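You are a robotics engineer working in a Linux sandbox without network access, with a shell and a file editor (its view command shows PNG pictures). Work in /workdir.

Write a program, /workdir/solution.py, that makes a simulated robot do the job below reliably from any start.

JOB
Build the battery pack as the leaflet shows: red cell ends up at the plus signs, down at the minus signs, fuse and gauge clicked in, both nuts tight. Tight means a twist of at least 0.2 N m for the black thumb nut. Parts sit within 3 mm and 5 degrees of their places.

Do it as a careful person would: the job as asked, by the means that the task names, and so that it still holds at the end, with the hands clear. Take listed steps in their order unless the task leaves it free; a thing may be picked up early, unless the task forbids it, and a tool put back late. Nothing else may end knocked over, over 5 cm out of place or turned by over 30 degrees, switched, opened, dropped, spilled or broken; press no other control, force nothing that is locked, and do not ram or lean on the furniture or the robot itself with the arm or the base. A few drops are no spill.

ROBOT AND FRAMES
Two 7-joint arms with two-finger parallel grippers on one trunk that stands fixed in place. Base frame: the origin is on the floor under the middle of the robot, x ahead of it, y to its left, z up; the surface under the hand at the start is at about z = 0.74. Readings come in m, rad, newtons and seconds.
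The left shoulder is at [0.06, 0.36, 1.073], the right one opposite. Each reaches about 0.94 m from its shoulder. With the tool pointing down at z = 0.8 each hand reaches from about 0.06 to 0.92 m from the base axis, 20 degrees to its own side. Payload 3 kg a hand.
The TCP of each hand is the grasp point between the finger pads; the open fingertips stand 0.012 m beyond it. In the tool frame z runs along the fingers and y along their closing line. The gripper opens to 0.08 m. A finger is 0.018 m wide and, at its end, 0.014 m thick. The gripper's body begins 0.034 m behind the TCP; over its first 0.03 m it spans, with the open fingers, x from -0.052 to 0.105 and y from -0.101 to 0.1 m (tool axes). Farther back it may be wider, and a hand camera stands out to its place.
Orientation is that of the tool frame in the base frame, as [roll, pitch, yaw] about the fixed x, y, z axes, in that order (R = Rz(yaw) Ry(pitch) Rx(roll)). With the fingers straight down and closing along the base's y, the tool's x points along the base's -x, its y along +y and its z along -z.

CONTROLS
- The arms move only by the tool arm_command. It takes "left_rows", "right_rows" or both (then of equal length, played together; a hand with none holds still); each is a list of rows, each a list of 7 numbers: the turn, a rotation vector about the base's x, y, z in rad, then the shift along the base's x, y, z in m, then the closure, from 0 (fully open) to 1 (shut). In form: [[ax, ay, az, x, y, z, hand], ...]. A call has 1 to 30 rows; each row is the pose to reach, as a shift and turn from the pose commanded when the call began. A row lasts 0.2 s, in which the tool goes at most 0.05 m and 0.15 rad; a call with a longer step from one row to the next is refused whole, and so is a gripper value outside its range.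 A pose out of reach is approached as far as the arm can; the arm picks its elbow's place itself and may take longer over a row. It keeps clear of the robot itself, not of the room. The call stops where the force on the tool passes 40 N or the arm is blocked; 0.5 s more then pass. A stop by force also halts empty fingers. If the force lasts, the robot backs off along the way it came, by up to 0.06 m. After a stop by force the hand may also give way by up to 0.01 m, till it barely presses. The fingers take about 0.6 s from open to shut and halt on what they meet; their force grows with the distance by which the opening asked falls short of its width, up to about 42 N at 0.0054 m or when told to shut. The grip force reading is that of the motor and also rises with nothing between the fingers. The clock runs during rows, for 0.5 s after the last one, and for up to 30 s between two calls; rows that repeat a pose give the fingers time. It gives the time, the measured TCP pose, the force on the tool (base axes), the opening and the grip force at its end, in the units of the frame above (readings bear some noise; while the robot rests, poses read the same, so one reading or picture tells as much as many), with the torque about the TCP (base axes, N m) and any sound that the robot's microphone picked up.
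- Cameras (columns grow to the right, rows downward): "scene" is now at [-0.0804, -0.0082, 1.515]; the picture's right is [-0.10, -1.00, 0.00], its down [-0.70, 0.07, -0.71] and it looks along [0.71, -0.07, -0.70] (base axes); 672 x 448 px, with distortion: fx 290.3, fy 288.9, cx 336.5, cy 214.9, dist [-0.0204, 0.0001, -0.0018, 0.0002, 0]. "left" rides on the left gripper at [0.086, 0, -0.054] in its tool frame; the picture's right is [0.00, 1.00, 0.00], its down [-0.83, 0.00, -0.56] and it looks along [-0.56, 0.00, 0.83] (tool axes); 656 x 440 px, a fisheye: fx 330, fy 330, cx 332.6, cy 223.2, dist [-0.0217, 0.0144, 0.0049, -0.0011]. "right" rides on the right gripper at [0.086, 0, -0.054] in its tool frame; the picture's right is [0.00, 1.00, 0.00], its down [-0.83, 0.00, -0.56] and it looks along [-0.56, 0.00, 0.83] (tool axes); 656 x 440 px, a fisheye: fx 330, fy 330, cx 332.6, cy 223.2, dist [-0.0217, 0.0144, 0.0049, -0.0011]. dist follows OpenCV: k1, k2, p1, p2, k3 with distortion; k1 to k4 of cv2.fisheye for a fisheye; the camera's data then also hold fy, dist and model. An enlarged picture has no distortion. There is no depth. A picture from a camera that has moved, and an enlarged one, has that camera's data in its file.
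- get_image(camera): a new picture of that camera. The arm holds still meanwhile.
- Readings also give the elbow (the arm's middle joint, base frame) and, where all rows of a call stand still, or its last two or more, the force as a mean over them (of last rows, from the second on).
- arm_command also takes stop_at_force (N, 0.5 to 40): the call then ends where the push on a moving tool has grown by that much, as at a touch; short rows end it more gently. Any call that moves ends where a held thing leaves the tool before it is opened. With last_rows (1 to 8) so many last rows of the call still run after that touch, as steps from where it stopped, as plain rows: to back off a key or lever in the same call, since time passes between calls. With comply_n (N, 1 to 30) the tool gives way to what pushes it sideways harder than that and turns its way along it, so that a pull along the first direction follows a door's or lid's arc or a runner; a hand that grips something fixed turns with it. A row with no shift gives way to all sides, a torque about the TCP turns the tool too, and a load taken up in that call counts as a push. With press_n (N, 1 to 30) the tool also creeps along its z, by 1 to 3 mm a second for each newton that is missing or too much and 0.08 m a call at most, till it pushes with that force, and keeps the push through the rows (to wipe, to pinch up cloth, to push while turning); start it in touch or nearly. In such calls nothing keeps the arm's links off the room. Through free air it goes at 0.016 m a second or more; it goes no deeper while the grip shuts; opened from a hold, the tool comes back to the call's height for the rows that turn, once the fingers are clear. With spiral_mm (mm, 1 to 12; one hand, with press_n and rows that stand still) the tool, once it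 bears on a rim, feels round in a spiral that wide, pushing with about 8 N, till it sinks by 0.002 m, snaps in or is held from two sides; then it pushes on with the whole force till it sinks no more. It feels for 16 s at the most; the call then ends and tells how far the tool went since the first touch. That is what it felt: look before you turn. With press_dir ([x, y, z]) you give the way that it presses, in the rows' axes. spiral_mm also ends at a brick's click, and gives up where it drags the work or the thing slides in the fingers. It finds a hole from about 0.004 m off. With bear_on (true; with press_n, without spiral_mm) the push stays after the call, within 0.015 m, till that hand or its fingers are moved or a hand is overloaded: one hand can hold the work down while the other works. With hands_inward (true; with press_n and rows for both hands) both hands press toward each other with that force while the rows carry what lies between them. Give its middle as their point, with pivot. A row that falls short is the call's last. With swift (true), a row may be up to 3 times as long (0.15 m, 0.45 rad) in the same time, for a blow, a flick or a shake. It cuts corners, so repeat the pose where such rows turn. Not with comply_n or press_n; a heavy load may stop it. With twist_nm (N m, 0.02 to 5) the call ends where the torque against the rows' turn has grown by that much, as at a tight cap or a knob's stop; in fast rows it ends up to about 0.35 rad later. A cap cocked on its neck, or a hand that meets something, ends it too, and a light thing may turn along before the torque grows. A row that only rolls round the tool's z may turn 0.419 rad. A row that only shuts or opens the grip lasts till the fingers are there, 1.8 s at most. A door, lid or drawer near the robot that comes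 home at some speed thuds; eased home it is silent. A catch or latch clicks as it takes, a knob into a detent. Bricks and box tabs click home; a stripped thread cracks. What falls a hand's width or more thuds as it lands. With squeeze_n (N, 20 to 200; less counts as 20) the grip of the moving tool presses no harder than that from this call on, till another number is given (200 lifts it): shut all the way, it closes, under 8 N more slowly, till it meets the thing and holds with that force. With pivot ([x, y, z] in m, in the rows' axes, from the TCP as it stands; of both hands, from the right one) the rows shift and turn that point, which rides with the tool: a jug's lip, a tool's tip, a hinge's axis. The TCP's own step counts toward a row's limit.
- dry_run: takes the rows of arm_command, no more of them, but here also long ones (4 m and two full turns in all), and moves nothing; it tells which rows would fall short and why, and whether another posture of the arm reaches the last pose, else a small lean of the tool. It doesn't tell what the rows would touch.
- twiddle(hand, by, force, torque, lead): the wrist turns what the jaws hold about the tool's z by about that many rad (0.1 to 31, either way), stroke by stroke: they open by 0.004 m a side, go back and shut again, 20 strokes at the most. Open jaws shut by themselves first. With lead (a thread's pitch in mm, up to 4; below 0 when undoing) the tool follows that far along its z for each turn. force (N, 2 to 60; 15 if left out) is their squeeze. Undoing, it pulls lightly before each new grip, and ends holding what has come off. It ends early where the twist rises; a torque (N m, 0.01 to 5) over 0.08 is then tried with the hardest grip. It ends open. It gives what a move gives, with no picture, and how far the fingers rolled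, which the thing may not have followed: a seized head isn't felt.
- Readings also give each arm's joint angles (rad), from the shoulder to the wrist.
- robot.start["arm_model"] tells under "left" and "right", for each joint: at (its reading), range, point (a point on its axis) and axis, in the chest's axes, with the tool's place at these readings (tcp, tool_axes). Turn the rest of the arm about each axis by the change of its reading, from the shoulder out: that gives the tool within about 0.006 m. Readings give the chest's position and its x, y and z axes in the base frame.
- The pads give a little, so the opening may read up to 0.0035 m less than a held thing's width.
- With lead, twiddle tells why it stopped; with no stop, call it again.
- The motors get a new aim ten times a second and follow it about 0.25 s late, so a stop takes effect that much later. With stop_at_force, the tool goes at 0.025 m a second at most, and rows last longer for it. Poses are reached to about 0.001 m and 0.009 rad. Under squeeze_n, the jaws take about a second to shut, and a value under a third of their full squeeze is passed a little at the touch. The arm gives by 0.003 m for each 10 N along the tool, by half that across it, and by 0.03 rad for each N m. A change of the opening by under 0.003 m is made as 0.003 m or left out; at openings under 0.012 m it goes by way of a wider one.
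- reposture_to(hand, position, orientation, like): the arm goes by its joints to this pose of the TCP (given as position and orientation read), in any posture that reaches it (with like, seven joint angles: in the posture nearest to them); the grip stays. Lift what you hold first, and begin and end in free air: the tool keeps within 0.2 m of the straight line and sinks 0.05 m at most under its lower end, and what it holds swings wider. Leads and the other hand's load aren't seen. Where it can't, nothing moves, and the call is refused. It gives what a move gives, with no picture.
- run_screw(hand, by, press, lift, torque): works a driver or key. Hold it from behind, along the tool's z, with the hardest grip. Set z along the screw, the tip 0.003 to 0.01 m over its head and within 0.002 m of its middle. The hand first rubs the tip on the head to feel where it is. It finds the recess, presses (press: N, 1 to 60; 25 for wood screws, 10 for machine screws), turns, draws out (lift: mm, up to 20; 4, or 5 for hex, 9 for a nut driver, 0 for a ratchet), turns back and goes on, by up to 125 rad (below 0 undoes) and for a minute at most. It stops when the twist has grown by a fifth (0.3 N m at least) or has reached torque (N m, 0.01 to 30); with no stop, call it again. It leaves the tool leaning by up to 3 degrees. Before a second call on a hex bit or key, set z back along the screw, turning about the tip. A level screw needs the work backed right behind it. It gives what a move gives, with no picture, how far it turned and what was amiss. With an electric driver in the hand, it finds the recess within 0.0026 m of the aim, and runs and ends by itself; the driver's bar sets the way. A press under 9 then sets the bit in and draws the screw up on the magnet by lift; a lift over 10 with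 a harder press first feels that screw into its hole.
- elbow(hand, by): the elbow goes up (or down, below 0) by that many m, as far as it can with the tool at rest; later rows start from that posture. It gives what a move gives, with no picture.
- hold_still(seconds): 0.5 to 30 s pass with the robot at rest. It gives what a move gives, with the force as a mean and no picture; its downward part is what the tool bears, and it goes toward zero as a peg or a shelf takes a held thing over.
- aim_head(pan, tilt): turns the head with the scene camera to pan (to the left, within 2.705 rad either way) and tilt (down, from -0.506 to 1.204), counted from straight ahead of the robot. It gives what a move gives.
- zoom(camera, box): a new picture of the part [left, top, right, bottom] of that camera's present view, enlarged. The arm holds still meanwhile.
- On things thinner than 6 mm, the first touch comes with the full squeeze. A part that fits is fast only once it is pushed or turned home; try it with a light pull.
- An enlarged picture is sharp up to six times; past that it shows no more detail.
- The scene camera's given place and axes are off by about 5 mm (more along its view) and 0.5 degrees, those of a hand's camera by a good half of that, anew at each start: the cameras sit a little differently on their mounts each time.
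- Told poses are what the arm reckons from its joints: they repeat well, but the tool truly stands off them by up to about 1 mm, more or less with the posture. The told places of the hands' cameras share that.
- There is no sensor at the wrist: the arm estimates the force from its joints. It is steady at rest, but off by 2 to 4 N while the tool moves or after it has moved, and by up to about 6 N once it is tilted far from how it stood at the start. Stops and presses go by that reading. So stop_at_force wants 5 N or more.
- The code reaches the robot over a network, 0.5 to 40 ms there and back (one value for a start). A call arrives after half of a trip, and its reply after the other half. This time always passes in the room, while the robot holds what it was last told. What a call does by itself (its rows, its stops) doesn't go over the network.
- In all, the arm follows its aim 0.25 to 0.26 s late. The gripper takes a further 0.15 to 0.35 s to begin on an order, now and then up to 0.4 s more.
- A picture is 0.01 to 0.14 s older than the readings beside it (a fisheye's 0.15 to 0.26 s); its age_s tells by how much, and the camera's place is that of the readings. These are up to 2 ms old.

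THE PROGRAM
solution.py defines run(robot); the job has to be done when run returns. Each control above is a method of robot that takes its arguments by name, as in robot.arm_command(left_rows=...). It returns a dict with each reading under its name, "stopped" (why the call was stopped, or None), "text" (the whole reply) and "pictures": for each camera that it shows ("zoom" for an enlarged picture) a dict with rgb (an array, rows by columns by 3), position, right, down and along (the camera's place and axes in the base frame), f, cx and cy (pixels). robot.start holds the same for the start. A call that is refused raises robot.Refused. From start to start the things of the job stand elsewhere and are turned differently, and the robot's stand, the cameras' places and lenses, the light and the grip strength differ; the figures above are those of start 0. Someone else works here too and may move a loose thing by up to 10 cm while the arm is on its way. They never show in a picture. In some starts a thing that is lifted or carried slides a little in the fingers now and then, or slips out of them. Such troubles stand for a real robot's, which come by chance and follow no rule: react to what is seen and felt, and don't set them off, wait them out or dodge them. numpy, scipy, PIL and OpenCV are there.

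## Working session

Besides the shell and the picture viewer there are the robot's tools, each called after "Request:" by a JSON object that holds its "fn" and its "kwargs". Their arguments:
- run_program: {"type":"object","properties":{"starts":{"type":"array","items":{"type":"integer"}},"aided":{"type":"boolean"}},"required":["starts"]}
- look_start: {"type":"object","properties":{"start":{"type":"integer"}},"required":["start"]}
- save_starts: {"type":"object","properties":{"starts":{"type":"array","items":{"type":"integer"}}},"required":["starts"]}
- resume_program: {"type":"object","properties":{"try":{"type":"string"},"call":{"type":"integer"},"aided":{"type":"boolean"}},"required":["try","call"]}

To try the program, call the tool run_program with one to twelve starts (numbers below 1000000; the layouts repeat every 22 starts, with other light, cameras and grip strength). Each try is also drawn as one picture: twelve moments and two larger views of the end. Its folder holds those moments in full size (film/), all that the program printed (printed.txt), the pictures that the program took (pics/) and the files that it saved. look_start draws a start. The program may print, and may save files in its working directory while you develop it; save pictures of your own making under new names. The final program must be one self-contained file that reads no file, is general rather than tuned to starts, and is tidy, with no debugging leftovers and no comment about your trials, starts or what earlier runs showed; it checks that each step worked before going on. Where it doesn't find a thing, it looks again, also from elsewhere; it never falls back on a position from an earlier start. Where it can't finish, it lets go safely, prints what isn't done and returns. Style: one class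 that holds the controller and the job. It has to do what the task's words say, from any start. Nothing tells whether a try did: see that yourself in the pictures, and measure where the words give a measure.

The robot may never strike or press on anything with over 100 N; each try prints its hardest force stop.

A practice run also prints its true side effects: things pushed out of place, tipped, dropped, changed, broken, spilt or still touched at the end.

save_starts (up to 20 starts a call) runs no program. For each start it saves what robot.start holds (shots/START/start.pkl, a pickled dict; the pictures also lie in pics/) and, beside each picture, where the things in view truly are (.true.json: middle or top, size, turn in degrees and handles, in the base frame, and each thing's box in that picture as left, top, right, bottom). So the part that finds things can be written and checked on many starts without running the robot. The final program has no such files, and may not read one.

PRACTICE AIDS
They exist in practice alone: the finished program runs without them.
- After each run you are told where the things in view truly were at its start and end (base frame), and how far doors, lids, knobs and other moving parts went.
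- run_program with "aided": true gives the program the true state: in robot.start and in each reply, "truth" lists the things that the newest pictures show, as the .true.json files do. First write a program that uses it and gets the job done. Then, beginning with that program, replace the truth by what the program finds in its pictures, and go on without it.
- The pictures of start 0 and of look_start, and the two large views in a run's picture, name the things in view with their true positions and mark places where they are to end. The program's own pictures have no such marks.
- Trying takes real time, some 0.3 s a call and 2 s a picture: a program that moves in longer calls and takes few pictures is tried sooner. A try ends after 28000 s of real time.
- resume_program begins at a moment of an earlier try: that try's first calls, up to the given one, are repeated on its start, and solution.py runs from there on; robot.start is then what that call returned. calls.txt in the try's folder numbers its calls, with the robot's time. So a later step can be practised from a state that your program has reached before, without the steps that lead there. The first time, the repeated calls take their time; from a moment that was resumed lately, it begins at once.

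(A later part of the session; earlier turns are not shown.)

Request:
{"fn": "run_program", "kwargs": {"starts": [2,3,7,8,9,12,13,14,15,16,20,21], "aided": true}}

```text
start 2: the program ran to its end; ended at 109 s after 49 calls; force stops 0; side effects: none; picture: runs/068_start2/film.png
truly, at the start (base frame, m): pack cell middle [0.566, 0.337, 0.78], turned -169.0 degrees; pack cell middle [0.6, 0.281, 0.78], turned -90.0 degrees; pack cell middle [0.6, 0.227, 0.78], turned -90.0 degrees; pack cell middle [0.546, 0.16, 0.78], turned 123.0 degrees; pack cell middle [0.662, 0.335, 0.78], turned -90.0 degrees; pack cell middle [0.692, 0.266, 0.78], turned -157.0 degrees; pack cell middle [0.662, 0.227, 0.78], turned -90.0 degrees; pack cell middle [0.662, 0.173, 0.78], turned -90.0 degrees; cell frame middle [0.777, 0.221, 0.758], turned -76.0 degrees; link plate middle [0.612, 0.086, 0.753], turned 83.0 degrees; link plate middle [0.549, -0.088, 0.753], turned -93.0 degrees; protection board middle [0.567, -0.337, 0.755], turned -56.0 degrees; pack hood middle [0.82, -0.349, 0.764], turned 136.0 degrees; pack fuse middle [0.711, -0.201, 0.751], turned 52.0 degrees; gauge module middle [0.699, -0.398, 0.75], turned -127.0 degrees; black thumb nut middle [0.688, -0.296, 0.756], turned -90.0 degrees
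truly, at the end (base frame, m): pack cell middle [0.575, 0.318, 0.78], turned -170.0 degrees; pack cell middle [0.606, 0.23, 0.779], turned 0.0 degrees; pack cell middle [0.639, 0.156, 0.78], turned -89.0 degrees; pack cell middle [0.574, 0.134, 0.78], turned 123.0 degrees; pack cell middle [0.724, 0.262, 0.757], turned -1.0 degrees; pack cell middle [0.704, 0.169, 0.78], turned -157.0 degrees; pack cell middle [0.685, 0.144, 0.78], turned -90.0 degrees; pack cell middle [0.678, 0.118, 0.78], turned -90.0 degrees; cell frame middle [0.777, 0.221, 0.758], turned -76.0 degrees; link plate middle [0.612, 0.086, 0.753], turned 83.0 degrees; link plate middle [0.549, -0.088, 0.753], turned -93.0 degrees; protection board middle [0.567, -0.337, 0.755], turned -56.0 degrees; pack hood middle [0.82, -0.349, 0.764], turned 136.0 degrees; pack fuse middle [0.711, -0.201, 0.751], turned 52.0 degrees; gauge module middle [0.699, -0.398, 0.75], turned -127.0 degrees; black thumb nut middle [0.688, -0.296, 0.756], turned -90.0 degrees
0.725 0.0 8

start 3: the program ran to its end; ended at 110 s after 49 calls; force stops 0; side effects: none; picture: runs/068_start3/film.png
truly, at the start (base frame, m): pack cell middle [0.522, 0.277, 0.78], turned -146.0 degrees; pack cell middle [0.55, 0.181, 0.78], turned -90.0 degrees; pack cell middle [0.55, 0.127, 0.78], turned -90.0 degrees; pack cell middle [0.516, 0.003, 0.78], turned 99.0 degrees; pack cell middle [0.612, 0.235, 0.78], turned -90.0 degrees; pack cell middle [0.612, 0.181, 0.78], turned -90.0 degrees; pack cell middle [0.647, 0.151, 0.78], turned -114.0 degrees; pack cell middle [0.612, 0.073, 0.78], turned -90.0 degrees; cell frame middle [0.786, 0.169, 0.758], turned -175.0 degrees; link plate middle [0.685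, 0.064, 0.753], turned 125.0 degrees; link plate middle [0.541, -0.22, 0.753], turned 106.0 degrees; protection board middle [0.544, -0.401, 0.762], turned 81.0 degrees; pack hood middle [0.728, -0.335, 0.764], turned -90.0 degrees; pack fuse middle [0.6, -0.287, 0.751], turned -169.0 degrees; gauge module middle [0.603, -0.48, 0.754], turned -76.0 degrees; black thumb nut middle [0.72, -0.441, 0.756], turned -146.0 degrees
truly, at the end (base frame, m): pack cell middle [0.55, 0.207, 0.78], turned -146.0 degrees; pack cell middle [0.592, 0.087, 0.777], turned -86.0 degrees; pack cell middle [0.596, 0.045, 0.78], turned -90.0 degrees; pack cell middle [0.53, 0.003, 0.78], turned 99.0 degrees; pack cell middle [0.621, 0.189, 0.802], turned -90.0 degrees; pack cell middle [0.63, 0.102, 0.78], turned -90.0 degrees; pack cell middle [0.651, 0.115, 0.78], turned -113.0 degrees; pack cell middle [0.628, 0.019, 0.78], turned -90.0 degrees; cell frame middle [0.786, 0.169, 0.758], turned -175.0 degrees; link plate middle [0.685, 0.064, 0.753], turned 125.0 degrees; link plate middle [0.541, -0.22, 0.753], turned 106.0 degrees; protection board middle [0.544, -0.401, 0.762], turned 81.0 degrees; pack hood middle [0.728, -0.335, 0.764], turned -90.0 degrees; pack fuse middle [0.6, -0.287, 0.751], turned -169.0 degrees; gauge module middle [0.603, -0.48, 0.754], turned -76.0 degrees; black thumb nut middle [0.72, -0.441, 0.756], turned -146.0 degrees
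0.675 -0.1 8

start 7: the program ran to its end; ended at 109 s after 49 calls; force stops 0; side effects: none; picture: runs/068_start7/film.png
truly, at the start (base frame, m): pack cell middle [0.51, 0.219, 0.78], turned -70.0 degrees; pack cell middle [0.55, 0.131, 0.78], turned -90.0 degrees; pack cell middle [0.55, 0.077, 0.78], turned -90.0 degrees; pack cell middle [0.52, 0.019, 0.78], turned 129.0 degrees; pack cell middle [0.612, 0.185, 0.78], turned -90.0 degrees; pack cell middle [0.652, 0.103, 0.78], turned -179.0 degrees; pack cell middle [0.64, 0.057, 0.78], turned -162.0 degrees; pack cell middle [0.612, 0.023, 0.78], turned -90.0 degrees; cell frame middle [0.765, 0.117, 0.758], turned -100.0 degrees; link plate middle [0.76, -0.212, 0.753], turned 46.0 degrees; link plate middle [0.595, -0.245, 0.753], turned -175.0 degrees; protection board middle [0.535, -0.374, 0.755], turned -26.0 degrees; pack hood middle [0.807, -0.417, 0.764], turned -175.0 degrees; pack fuse middle [0.709, -0.37, 0.751], turned -56.0 degrees; gauge module middle [0.623, -0.584, 0.746], turned 54.0 degrees; black thumb nut middle [0.644, -0.483, 0.756], turned 82.0 degrees
truly, at the end (base frame, m): pack cell middle [0.589, 0.119, 0.771], turned 91.0 degrees; pack cell middle [0.599, 0.105, 0.757], turned 83.0 degrees; pack cell middle [0.588, 0.064, 0.757], turned 2.0 degrees; pack cell middle [0.571, -0.045, 0.757], turned -144.0 degrees; pack cell middle [0.641, 0.046, 0.757], turned 178.0 degrees; pack cell middle [0.675, 0.012, 0.78], turned 131.0 degrees; pack cell middle [0.649, -0.002, 0.78], turned -162.0 degrees; pack cell middle [0.626, -0.021, 0.78], turned -90.0 degrees; cell frame middle [0.765, 0.117, 0.758], turned -100.0 degrees; link plate middle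 [0.76, -0.212, 0.753], turned 46.0 degrees; link plate middle [0.595, -0.245, 0.753], turned -175.0 degrees; protection board middle [0.535, -0.374, 0.755], turned -26.0 degrees; pack hood middle [0.807, -0.417, 0.764], turned -175.0 degrees; pack fuse middle [0.709, -0.37, 0.751], turned -56.0 degrees; gauge module middle [0.623, -0.584, 0.746], turned 54.0 degrees; black thumb nut middle [0.644, -0.483, 0.756], turned 82.0 degrees
0.675 -0.15 8

start 8: the program ran to its end; ended at 112 s after 49 calls; force stops 0; side effects: none; picture: runs/068_start8/film.png
truly, at the start (base frame, m): pack cell middle [0.488, 0.271, 0.78], turned 107.0 degrees; pack cell middle [0.55, 0.231, 0.78], turned -90.0 degrees; pack cell middle [0.55, 0.177, 0.78], turned -90.0 degrees; pack cell middle [0.566, 0.097, 0.78], turned 4.0 degrees; pack cell middle [0.612, 0.285, 0.78], turned -90.0 degrees; pack cell middle [0.612, 0.231, 0.78], turned -90.0 degrees; pack cell middle [0.637, 0.164, 0.78], turned 173.0 degrees; pack cell middle [0.612, 0.123, 0.78], turned -90.0 degrees; cell frame middle [0.708, 0.204, 0.758], turned -90.0 degrees; link plate middle [0.585, 0.033, 0.753], turned -42.0 degrees; link plate middle [0.756, 0.071, 0.753], turned -91.0 degrees; protection board middle [0.532, -0.405, 0.758], turned 68.0 degrees; pack hood middle [0.728, -0.285, 0.764], turned -90.0 degrees; pack fuse middle [0.65, -0.25, 0.751], turned 49.0 degrees; gauge module middle [0.702, -0.393, 0.754], turned 70.0 degrees; black thumb nut middle [0.627, -0.329, 0.756], turned 28.0 degrees
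truly, at the end (base frame, m): pack cell middle [0.501, 0.247, 0.78], turned 107.0 degrees; pack cell middle [0.586, 0.152, 0.78], turned -90.0 degrees; pack cell middle [0.576, 0.129, 0.78], turned -90.0 degrees; pack cell middle [0.603, 0.051, 0.758], turned -167.0 degrees; pack cell middle [0.693, 0.161, 0.767], turned -72.0 degrees; pack cell middle [0.649, 0.072, 0.78], turned -90.0 degrees; pack cell middle [0.642, 0.135, 0.78], turned 173.0 degrees; pack cell middle [0.729, 0.066, 0.757], turned 1.0 degrees; cell frame middle [0.709, 0.205, 0.758], turned -90.0 degrees; link plate middle [0.585, 0.033, 0.753], turned -42.0 degrees; link plate middle [0.756, 0.071, 0.753], turned -91.0 degrees; protection board middle [0.532, -0.405, 0.758], turned 68.0 degrees; pack hood middle [0.728, -0.285, 0.764], turned -90.0 degrees; pack fuse middle [0.65, -0.25, 0.751], turned 49.0 degrees; gauge module middle [0.702, -0.393, 0.754], turned 70.0 degrees; black thumb nut middle [0.627, -0.329, 0.756], turned 28.0 degrees
0.675 -0.05 8

start 9: the program ran to its end; ended at 109 s after 49 calls; force stops 0; side effects: none; picture: runs/068_start9/film.png
truly, at the start (base frame, m): pack cell middle [0.543, 0.335, 0.78], turned 180.0 degrees; pack cell middle [0.6, 0.281, 0.78], turned -90.0 degrees; pack cell middle [0.6, 0.227, 0.78], turned -90.0 degrees; pack cell middle [0.599, 0.136, 0.78], turned -152.0 degrees; pack cell middle [0.662, 0.335, 0.78], turned -90.0 degrees; pack cell middle [0.662, 0.281, 0.78], turned -90.0 degrees; pack cell middle [0.662, 0.227, 0.78], turned -90.0 degrees; pack cell middle [0.662, 0.173, 0.78], turned -90.0 degrees; cell frame middle [0.765, 0.196, 0.758], turned 47.0 degrees; link plate middle [0.825, 0.083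, 0.753], turned 170.0 degrees; link plate middle [0.589, 0.041, 0.753], turned 61.0 degrees; protection board middle [0.801, -0.379, 0.755], turned 166.0 degrees; pack hood middle [0.575, -0.364, 0.764], turned 75.0 degrees; pack fuse middle [0.691, -0.139, 0.751], turned 114.0 degrees; gauge module middle [0.874, -0.245, 0.751], turned 170.0 degrees; black thumb nut middle [0.698, -0.275, 0.756], turned -14.0 degrees
truly, at the end (base frame, m): pack cell middle [0.588, 0.251, 0.78], turned 180.0 degrees; pack cell middle [0.631, 0.211, 0.78], turned -90.0 degrees; pack cell middle [0.653, 0.13, 0.78], turned -90.0 degrees; pack cell middle [0.621, 0.136, 0.78], turned -152.0 degrees; pack cell middle [0.729, 0.236, 0.757], turned 1.0 degrees; pack cell middle [0.693, 0.181, 0.78], turned -95.0 degrees; pack cell middle [0.71, 0.127, 0.757], turned -131.0 degrees; pack cell middle [0.671, 0.138, 0.78], turned -82.0 degrees; cell frame middle [0.767, 0.195, 0.758], turned 48.0 degrees; link plate middle [0.825, 0.083, 0.753], turned 170.0 degrees; link plate middle [0.589, 0.041, 0.753], turned 61.0 degrees; protection board middle [0.801, -0.379, 0.755], turned 166.0 degrees; pack hood middle [0.575, -0.364, 0.764], turned 75.0 degrees; pack fuse middle [0.691, -0.139, 0.751], turned 114.0 degrees; gauge module middle [0.874, -0.245, 0.751], turned 170.0 degrees; black thumb nut middle [0.698, -0.275, 0.756], turned -14.0 degrees
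0.725 0.0 8

start 12: the program ran to its end; ended at 110 s after 49 calls; force stops 0; side effects: pack cell on the floor; picture: runs/068_start12/film.png
truly, at the start (base frame, m): pack cell middle [0.511, 0.357, 0.78], turned -113.0 degrees; pack cell middle [0.55, 0.281, 0.78], turned -90.0 degrees; pack cell middle [0.55, 0.227, 0.78], turned -90.0 degrees; pack cell middle [0.587, 0.136, 0.78], turned 131.0 degrees; pack cell middle [0.612, 0.335, 0.78], turned -90.0 degrees; pack cell middle [0.612, 0.281, 0.78], turned -90.0 degrees; pack cell middle [0.612, 0.227, 0.78], turned -90.0 degrees; pack cell middle [0.612, 0.173, 0.78], turned -90.0 degrees; cell frame middle [0.686, 0.262, 0.758], turned 103.0 degrees; link plate middle [0.543, 0.075, 0.753], turned -99.0 degrees; link plate middle [0.553, -0.056, 0.753], turned -123.0 degrees; protection board middle [0.555, -0.235, 0.763], turned -90.0 degrees; pack hood middle [0.773, -0.32, 0.764], turned 109.0 degrees; pack fuse middle [0.711, -0.16, 0.751], turned 125.0 degrees; gauge module middle [0.674, -0.242, 0.754], turned -152.0 degrees; black thumb nut middle [0.621, -0.303, 0.756], turned -69.0 degrees
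truly, at the end (base frame, m): pack cell middle [0.296, 0.369, 0.009], turned -102.0 degrees; pack cell middle [0.592, 0.234, 0.777], turned -100.0 degrees; pack cell middle [0.578, 0.176, 0.78], turned -90.0 degrees; pack cell middle [0.648, 0.091, 0.761], turned 160.0 degrees; pack cell middle [0.67, 0.157, 0.757], turned 46.0 degrees; pack cell middle [0.657, 0.223, 0.771], turned -86.0 degrees; pack cell middle [0.637, 0.139, 0.769], turned -53.0 degrees; pack cell middle [0.618, 0.146, 0.78], turned -96.0 degrees; cell frame middle [0.686, 0.262, 0.758], turned 103.0 degrees; link plate middle [0.543, 0.075, 0.753], turned -99.0 degrees; link plate middle [0.553, -0.056, 0.753], turned -123.0 degrees; protection board middle [0.555, -0.235, 0.763], turned -90.0 degrees; pack hood middle [0.773, -0.32, 0.764], turned 109.0 degrees; pack fuse middle [0.711, -0.16, 0.751], turned 125.0 degrees; gauge module middle [0.674, -0.242, 0.754], turned -152.0 degrees; black thumb nut middle [0.621, -0.303, 0.756], turned -69.0 degrees
0.675 0.0 8

start 13: the program ran to its end; ended at 110 s after 49 calls; force stops 0; side effects: none; picture: runs/068_start13/film.png
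truly, at the start (base frame, m): pack cell middle [0.606, 0.268, 0.78], turned 99.0 degrees; pack cell middle [0.6, 0.181, 0.78], turned -90.0 degrees; pack cell middle [0.6, 0.127, 0.78], turned -90.0 degrees; pack cell middle [0.564, 0.038, 0.78], turned -140.0 degrees; pack cell middle [0.662, 0.235, 0.78], turned -90.0 degrees; pack cell middle [0.687, 0.163, 0.78], turned 42.0 degrees; pack cell middle [0.662, 0.127, 0.78], turned -90.0 degrees; pack cell middle [0.662, 0.073, 0.78], turned -90.0 degrees; cell frame middle [0.772, 0.086, 0.758], turned 15.0 degrees; link plate middle [0.604, -0.023, 0.753], turned 55.0 degrees; link plate middle [0.806, -0.104, 0.753], turned 37.0 degrees; protection board middle [0.605, -0.335, 0.763], turned -90.0 degrees; pack hood middle [0.802, -0.327, 0.764], turned -90.0 degrees; pack fuse middle [0.66, -0.23, 0.751], turned 20.0 degrees; gauge module middle [0.708, -0.414, 0.754], turned -149.0 degrees; black thumb nut middle [0.658, -0.39, 0.756], turned -79.0 degrees
truly, at the end (base frame, m): pack cell middle [0.634, 0.179, 0.78], turned 99.0 degrees; pack cell middle [0.638, 0.097, 0.78], turned -90.0 degrees; pack cell middle [0.661, 0.026, 0.78], turned -88.0 degrees; pack cell middle [0.641, -0.001, 0.757], turned 177.0 degrees; pack cell middle [0.674, 0.171, 0.802], turned -90.0 degrees; pack cell middle [0.67, 0.081, 0.779], turned 99.0 degrees; pack cell middle [0.849, 0.022, 0.757], turned 168.0 degrees; pack cell middle [0.678, 0.02, 0.78], turned -90.0 degrees; cell frame middle [0.772, 0.086, 0.758], turned 15.0 degrees; link plate middle [0.604, -0.023, 0.753], turned 55.0 degrees; link plate middle [0.806, -0.104, 0.753], turned 37.0 degrees; protection board middle [0.605, -0.335, 0.763], turned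 -90.0 degrees; pack hood middle [0.802, -0.327, 0.764], turned -90.0 degrees; pack fuse middle [0.66, -0.23, 0.751], turned 20.0 degrees; gauge module middle [0.708, -0.414, 0.754], turned -149.0 degrees; black thumb nut middle [0.658, -0.39, 0.756], turned -79.0 degrees
0.725 -0.1 8

start 14: the program ran to its end; ended at 110 s after 49 calls; force stops 0; side effects: none; picture: runs/068_start14/film.png
truly, at the start (base frame, m): pack cell middle [0.546, 0.422, 0.78], turned -98.0 degrees; pack cell middle [0.6, 0.331, 0.78], turned -90.0 degrees; pack cell middle [0.6, 0.277, 0.78], turned -90.0 degrees; pack cell middle [0.576, 0.211, 0.78], turned 32.0 degrees; pack cell middle [0.662, 0.385, 0.78], turned -90.0 degrees; pack cell middle [0.662, 0.331, 0.78], turned -90.0 degrees; pack cell middle [0.662, 0.277, 0.78], turned -90.0 degrees; pack cell middle [0.662, 0.223, 0.78], turned -90.0 degrees; cell frame middle [0.756, 0.257, 0.758], turned 41.0 degrees; link plate middle [0.602, -0.017, 0.753], turned -66.0 degrees; link plate middle [0.811, 0.073, 0.753], turned 10.0 degrees; protection board middle [0.555, -0.202, 0.759], turned 121.0 degrees; pack hood middle [0.81, -0.27, 0.764], turned 125.0 degrees; pack fuse middle [0.853, -0.1, 0.751], turned 159.0 degrees; gauge module middle [0.611, -0.329, 0.754], turned -140.0 degrees; black thumb nut middle [0.688, -0.246, 0.756], turned -90.0 degrees
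truly, at the end (base frame, m): pack cell middle [0.571, 0.368, 0.78], turned -98.0 degrees; pack cell middle [0.687, 0.258, 0.757], turned -67.0 degrees; pack cell middle [0.626, 0.289, 0.757], turned 179.0 degrees; pack cell middle [0.598, 0.186, 0.78], turned 32.0 degrees; pack cell middle [0.625, 0.358, 0.757], turned -89.0 degrees; pack cell middle [0.671, 0.286, 0.802], turned -90.0 degrees; pack cell middle [0.731, 0.147, 0.757], turned 100.0 degrees; pack cell middle [0.675, 0.185, 0.78], turned -90.0 degrees; cell frame middle [0.756, 0.257, 0.758], turned 41.0 degrees; link plate middle [0.602, -0.017, 0.753], turned -66.0 degrees; link plate middle [0.811, 0.073, 0.753], turned 10.0 degrees; protection board middle [0.555, -0.202, 0.759], turned 121.0 degrees; pack hood middle [0.81, -0.27, 0.764], turned 125.0 degrees; pack fuse middle [0.853, -0.1, 0.751], turned 159.0 degrees; gauge module middle [0.611, -0.329, 0.754], turned -140.0 degrees; black thumb nut middle [0.688, -0.246, 0.756], turned -90.0 degrees
0.725 0.05 8

start 15: the program ran to its end; ended at 113 s after 49 calls; force stops 0; side effects: none; picture: runs/068_start15/film.png
truly, at the start (base frame, m): pack cell middle [0.565, 0.381, 0.78], turned -75.0 degrees; pack cell middle [0.6, 0.331, 0.78], turned -90.0 degrees; pack cell middle [0.6, 0.277, 0.78], turned -90.0 degrees; pack cell middle [0.562, 0.199, 0.78], turned 109.0 degrees; pack cell middle [0.662, 0.385, 0.78], turned -90.0 degrees; pack cell middle [0.662, 0.331, 0.78], turned -90.0 degrees; pack cell middle [0.697, 0.263, 0.78], turned 47.0 degrees; pack cell middle [0.662, 0.223, 0.78], turned -90.0 degrees; cell frame middle [0.8, 0.247, 0.758], turned 89.0 degrees; link plate middle [0.657,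 0.153, 0.753], turned 92.0 degrees; link plate middle [0.608, -0.065, 0.753], turned -88.0 degrees; protection board middle [0.591, -0.22, 0.763], turned -70.0 degrees; pack hood middle [0.828, -0.234, 0.764], turned 178.0 degrees; pack fuse middle [0.8, -0.151, 0.751], turned -63.0 degrees; gauge module middle [0.598, -0.316, 0.754], turned 9.0 degrees; black thumb nut middle [0.688, -0.246, 0.756], turned -90.0 degrees
truly, at the end (base frame, m): pack cell middle [0.602, 0.273, 0.779], turned 179.0 degrees; pack cell middle [0.643, 0.253, 0.771], turned -144.0 degrees; pack cell middle [0.647, 0.19, 0.78], turned -90.0 degrees; pack cell middle [0.594, 0.169, 0.78], turned 109.0 degrees; pack cell middle [0.734, 0.278, 0.757], turned -93.0 degrees; pack cell middle [0.691, 0.249, 0.78], turned -110.0 degrees; pack cell middle [0.703, 0.226, 0.78], turned 48.0 degrees; pack cell middle [0.674, 0.188, 0.78], turned -90.0 degrees; cell frame middle [0.8, 0.247, 0.758], turned 89.0 degrees; link plate middle [0.657, 0.153, 0.753], turned 92.0 degrees; link plate middle [0.608, -0.065, 0.753], turned -88.0 degrees; protection board middle [0.591, -0.22, 0.763], turned -70.0 degrees; pack hood middle [0.828, -0.234, 0.764], turned 178.0 degrees; pack fuse middle [0.8, -0.151, 0.751], turned -63.0 degrees; gauge module middle [0.598, -0.316, 0.754], turned 9.0 degrees; black thumb nut middle [0.688, -0.246, 0.756], turned -90.0 degrees
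0.725 0.05 8

start 16: the program ran to its end; ended at 97 s after 47 calls; force stops 2, the hardest at 40 N; side effects: pack cell on the floor; picture: runs/068_start16/film.png
truly, at the start (base frame, m): pack cell middle [0.53, 0.333, 0.78], turned 77.0 degrees; pack cell middle [0.55, 0.231, 0.78], turned -90.0 degrees; pack cell middle [0.55, 0.177, 0.78], turned -90.0 degrees; pack cell middle [0.508, 0.119, 0.78], turned 43.0 degrees; pack cell middle [0.612, 0.285, 0.78], turned -90.0 degrees; pack cell middle [0.612, 0.231, 0.78], turned -90.0 degrees; pack cell middle [0.588, 0.166, 0.78], turned 108.0 degrees; pack cell middle [0.612, 0.123, 0.78], turned -90.0 degrees; cell frame middle [0.722, 0.159, 0.758], turned -54.0 degrees; link plate middle [0.552, 0.045, 0.753], turned 127.0 degrees; link plate middle [0.58, -0.126, 0.753], turned -134.0 degrees; protection board middle [0.528, -0.304, 0.762], turned -89.0 degrees; pack hood middle [0.762, -0.338, 0.764], turned -163.0 degrees; pack fuse middle [0.668, -0.222, 0.751], turned 163.0 degrees; gauge module middle [0.553, -0.441, 0.752], turned 127.0 degrees; black thumb nut middle [0.602, -0.32, 0.756], turned 114.0 degrees
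truly, at the end (base frame, m): pack cell middle [0.561, 0.282, 0.779], turned 0.0 degrees; pack cell middle [0.599, 0.2, 0.757], turned -87.0 degrees; pack cell middle [0.55, 0.177, 0.78], turned -89.0 degrees; pack cell middle [0.623, 0.249, 0.009], turned 10.0 degrees; pack cell middle [0.646, 0.252, 0.757], turned -105.0 degrees; pack cell middle [0.683, 0.116, 0.757], turned -102.0 degrees; pack cell middle [0.588, 0.166, 0.78], turned 108.0 degrees; pack cell middle [0.628, 0.078, 0.78], turned -90.0 degrees; cell frame middle [0.722, 0.159, 0.758], turned -54.0 degrees; link plate middle [0.552, 0.045, 0.753], turned 128.0 degrees; link plate middle [0.58, -0.126, 0.753], turned -134.0 degrees; protection board middle [0.528, -0.304, 0.762], turned -89.0 degrees; pack hood middle [0.762, -0.338, 0.764], turned -163.0 degrees; pack fuse middle [0.668, -0.222, 0.751], turned 163.0 degrees; gauge module middle [0.553, -0.441, 0.752], turned 127.0 degrees; black thumb nut middle [0.602, -0.32, 0.756], turned 114.0 degrees
0.675 -0.05 8

start 20: the program ran to its end; ended at 107 s after 49 calls; force stops 0; side effects: none; picture: runs/068_start20/film.png
truly, at the start (base frame, m): pack cell middle [0.6, 0.335, 0.78], turned -90.0 degrees; pack cell middle [0.6, 0.281, 0.78], turned -90.0 degrees; pack cell middle [0.6, 0.227, 0.78], turned -90.0 degrees; pack cell middle [0.6, 0.173, 0.78], turned -90.0 degrees; pack cell middle [0.662, 0.335, 0.78], turned -90.0 degrees; pack cell middle [0.688, 0.286, 0.78], turned -164.0 degrees; pack cell middle [0.662, 0.227, 0.78], turned -90.0 degrees; pack cell middle [0.662, 0.173, 0.78], turned -90.0 degrees; cell frame middle [0.801, 0.3, 0.758], turned 3.0 degrees; link plate middle [0.839,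 0.117, 0.753], turned -1.0 degrees; link plate middle [0.621, 0.013, 0.753], turned -116.0 degrees; protection board middle [0.587, -0.359, 0.755], turned -126.0 degrees; pack hood middle [0.778, -0.235, 0.764], turned -90.0 degrees; pack fuse middle [0.615, -0.212, 0.751], turned -77.0 degrees; gauge module middle [0.778, -0.342, 0.754], turned 85.0 degrees; black thumb nut middle [0.847, -0.279, 0.756], turned 69.0 degrees
truly, at the end (base frame, m): pack cell middle [0.639, 0.231, 0.78], turned -90.0 degrees; pack cell middle [0.633, 0.21, 0.78], turned -90.0 degrees; pack cell middle [0.607, 0.175, 0.779], turned -179.0 degrees; pack cell middle [0.589, 0.146, 0.757], turned -111.0 degrees; pack cell middle [0.664, 0.324, 0.802], turned -90.0 degrees; pack cell middle [0.693, 0.244, 0.78], turned -164.0 degrees; pack cell middle [0.727, 0.167, 0.757], turned -89.0 degrees; pack cell middle [0.637, 0.105, 0.757], turned -73.0 degrees; cell frame middle [0.801, 0.3, 0.758], turned 3.0 degrees; link plate middle [0.839, 0.117, 0.753], turned -1.0 degrees; link plate middle [0.621, 0.013, 0.753], turned -116.0 degrees; protection board middle [0.587, -0.359, 0.755], turned -126.0 degrees; pack hood middle [0.778, -0.235, 0.764], turned -90.0 degrees; pack fuse middle [0.615, -0.212, 0.751], turned -77.0 degrees; gauge module middle [0.778, -0.342, 0.754], turned 85.0 degrees; black thumb nut middle [0.847, -0.279, 0.756], turned 69.0 degrees
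0.725 0.0 8

start 21: the program ran to its end; ended at 98 s after 47 calls; force stops 2, the hardest at 58 N; side effects: none; picture: runs/068_start21/film.png
truly, at the start (base frame, m): pack cell middle [0.577, 0.382, 0.78], turned 140.0 degrees; pack cell middle [0.55, 0.331, 0.78], turned -90.0 degrees; pack cell middle [0.55, 0.277, 0.78], turned -90.0 degrees; pack cell middle [0.516, 0.214, 0.78], turned 65.0 degrees; pack cell middle [0.612, 0.385, 0.78], turned -90.0 degrees; pack cell middle [0.692, 0.33, 0.78], turned 75.0 degrees; pack cell middle [0.612, 0.277, 0.78], turned -90.0 degrees; pack cell middle [0.612, 0.223, 0.78], turned -90.0 degrees; cell frame middle [0.722, 0.262, 0.758], turned -178.0 degrees; link plate middle [0.576, 0.151, 0.753], turned -14.0 degrees; link plate middle [0.588, -0.07, 0.753], turned 74.0 degrees; protection board middle [0.53, -0.252, 0.762], turned -112.0 degrees; pack hood middle [0.744, -0.288, 0.764], turned -156.0 degrees; pack fuse middle [0.687, -0.129, 0.751], turned 175.0 degrees; gauge module middle [0.638, -0.182, 0.76], turned -90.0 degrees; black thumb nut middle [0.638, -0.246, 0.756], turned -90.0 degrees
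truly, at the end (base frame, m): pack cell middle [0.577, 0.382, 0.78], turned 142.0 degrees; pack cell middle [0.578, 0.268, 0.78], turned -90.0 degrees; pack cell middle [0.566, 0.247, 0.78], turned -90.0 degrees; pack cell middle [0.54, 0.19, 0.78], turned 65.0 degrees; pack cell middle [0.611, 0.385, 0.78], turned -91.0 degrees; pack cell middle [0.711, 0.275, 0.767], turned 92.0 degrees; pack cell middle [0.637, 0.185, 0.78], turned -90.0 degrees; pack cell middle [0.612, 0.223, 0.78], turned -96.0 degrees; cell frame middle [0.722, 0.263, 0.758], turned -178.0 degrees; link plate middle [0.576, 0.151, 0.753], turned -14.0 degrees; link plate middle [0.588, -0.07, 0.753], turned 74.0 degrees; protection board middle [0.53, -0.252, 0.762], turned -112.0 degrees; pack hood middle [0.744, -0.288, 0.764], turned -156.0 degrees; pack fuse middle [0.687, -0.129, 0.751], turned 175.0 degrees; gauge module middle [0.638, -0.182, 0.76], turned -90.0 degrees; black thumb nut middle [0.638, -0.246, 0.756], turned -90.0 degrees
0.675 0.05 8
```

```bash
cd /workdir; ls; wc -l src/*; cat r4.py
```

```text
__pycache__
bad0.pkl
bad1.pkl
bak
build.py
c1.py
c2.py
d1.py
d2.py
d3.py
dev_tail.py
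dimfit.py
dims.py
drop.py
e1.py
e2.py
e3.py
e_1.py
e_2.py
ed.py
ex.py
final_055.py
final_067.py
full.py
g1.py
g10.py
g11.py
g12.py
g13.py
g14.py
g2.py
g3.py
g4.py
g5.py
g6.py
g7.py
g8.py
g9.py
h1.py
ik.py
lg.py
lo.sh
lv.py
m0.txt
m1.py
m1.txt
m2.py
m3.py
m4.py
m5.py
m6.py
m7.py
m8.py
mont.py
mz.py
o1.py
o2.py
o3.py
o4.py
o5.py
o6.py
o7.py
o8.py
off.py
p1.py
p2.py
p3.py
p4.py
p5.py
p6.py
p7.py
pics
q1.py
q2.py
q3.py
q4.py
q5.py
q6.py
q7.py
q8.py
q9.py
r1.py
r2.py
r3.py
r4.py
runs
s1.py
shots
solution.py
src
st.py
start0
surveys.pkl
t1.py
t11.py
t12.py
t13.py
t2.py
t3.py
t4.py
t5.py
t6.py
t7.py
t8.py
t9.py
tr.py
tri.py
v
vf.py
vl.py
vp.py
vq.py
vu.py
w1.py
w2.py
w3.py
w4.py
w5.py
w6.py
w7.py
w8.py
w9.py
x1.py
x2.py
x3.py
x4.py
x5.py
x6.py
   203 src/a_head.py
   201 src/b_shapes.py
   426 src/c_robot.py
   155 src/d_vision.py
   347 src/e_survey.py
   174 src/f_plan.py
   212 src/g_handle.py
   188 src/h_plug.py
   231 src/i_job.py
     4 src/z_run.py
  2141 total
import json
def run(robot):
    b = PackBuilder(robot); h = 'left'
    def cells(t): return [np.array(x['centre']) for x in t if 'pack cell' in x['name']]
    known = cells(robot.start['truth'])
    rng = np.random.default_rng(int(abs(robot.start['pictures']['scene']['rgb'].astype(np.int64).sum())))
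    hx, hy = next((c[0] + ox, c[1] - oy) for c in known for ox in (0.063, 0.125) for oy in (0.173, 0.227, 0.281, 0.335)
                  if abs(wrapped((c[0] + ox - 0.025) / 0.05 * 2 * np.pi)) < 0.1 and abs(wrapped((c[1] - oy) / 0.05 * 2 * np.pi)) < 0.1)
    print(round(hx, 3), round(hy, 3), len(known))
    R = attitude(0 * X, -np.pi / 2)
    b.glide('right', pose((0.42, -0.42, 1.03), DOWN))
    out = []; order = rng.permutation(8)
    for k, c in enumerate(sorted(known, key=lambda c: c[1])):
        if c[2] < 0.778 or c[0] > 0.74 or not any(np.linalg.norm(c - o) < 0.002 for o in known): continue
        high, v = MODES[order[k] % len(MODES)]
        at = pose((c[0], c[1], 0.8), R)
        b.closure[h] = 0.6; b.glide(h, shifted(at, 0.13 * Z), rest=1); b.glide(h, at, 0.03, rest=2); b.set_jaws(h, 0)
        if b.opening(h) < 0.012: b.set_jaws(h, .03); b.glide(h, shifted(at, 0.13 * Z)); continue
        way = unit(np.array([hx, hy, 0]) - c * [1, 1, 0]); room = (c[1] - hy - 0.125) / -way[1]
        if room < 0.03: way, room = X, 0.08
        top = shifted(at, high * Z); s = rng.uniform(0.01, min(0.1, room - 0.015))
        poses = b.straight(at, top) + [top]; n = len(poses)
        ds = np.minimum(np.arange(1, int((s + 0.5 * v) / (0.2 * v)) + 2) * 0.2 * v, room)
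        poses += list(shifted(top, np.outer(ds, way))); rows = b.rows(h, poses)
        for row, d in zip(rows[n:], ds):
            if d >= s: row[6] = 0.6
        r = b.call('arm_command', left_rows=rows); b.closure[h] = 0.6; b.aim[h] = b.tool(h)
        b.glide(h, pose((0.55, c[1], 1.0), DOWN), rest=10)
        seen = cells(robot.get_image(camera='left')['truth'])
        new = [o for o in seen if all(np.linalg.norm(o - q) > 0.003 for q in known if q is not c and np.linalg.norm(q - c) > 1e-6)]
        p = c + s * way
        end = min(new, key=lambda o: np.linalg.norm((o - p)[:2])) if new else np.zeros(3)
        out.append(dict(high=high, v=v, at=list(p - [hx, hy, 0]), end=list(end - [hx, hy, 0]), stop=str(r['stopped'])[:60], n=len(new)))
        known = [o for o in known if np.linalg.norm(o - c) > 1e-6 and o[2] > 0.778] + seen
    json.dump(out, open('drops.json', 'w'))
MODES = [(0.075, 0.21), (0.075, 0.07), (0.032, 0.21), (0.032, 0.07)]
```

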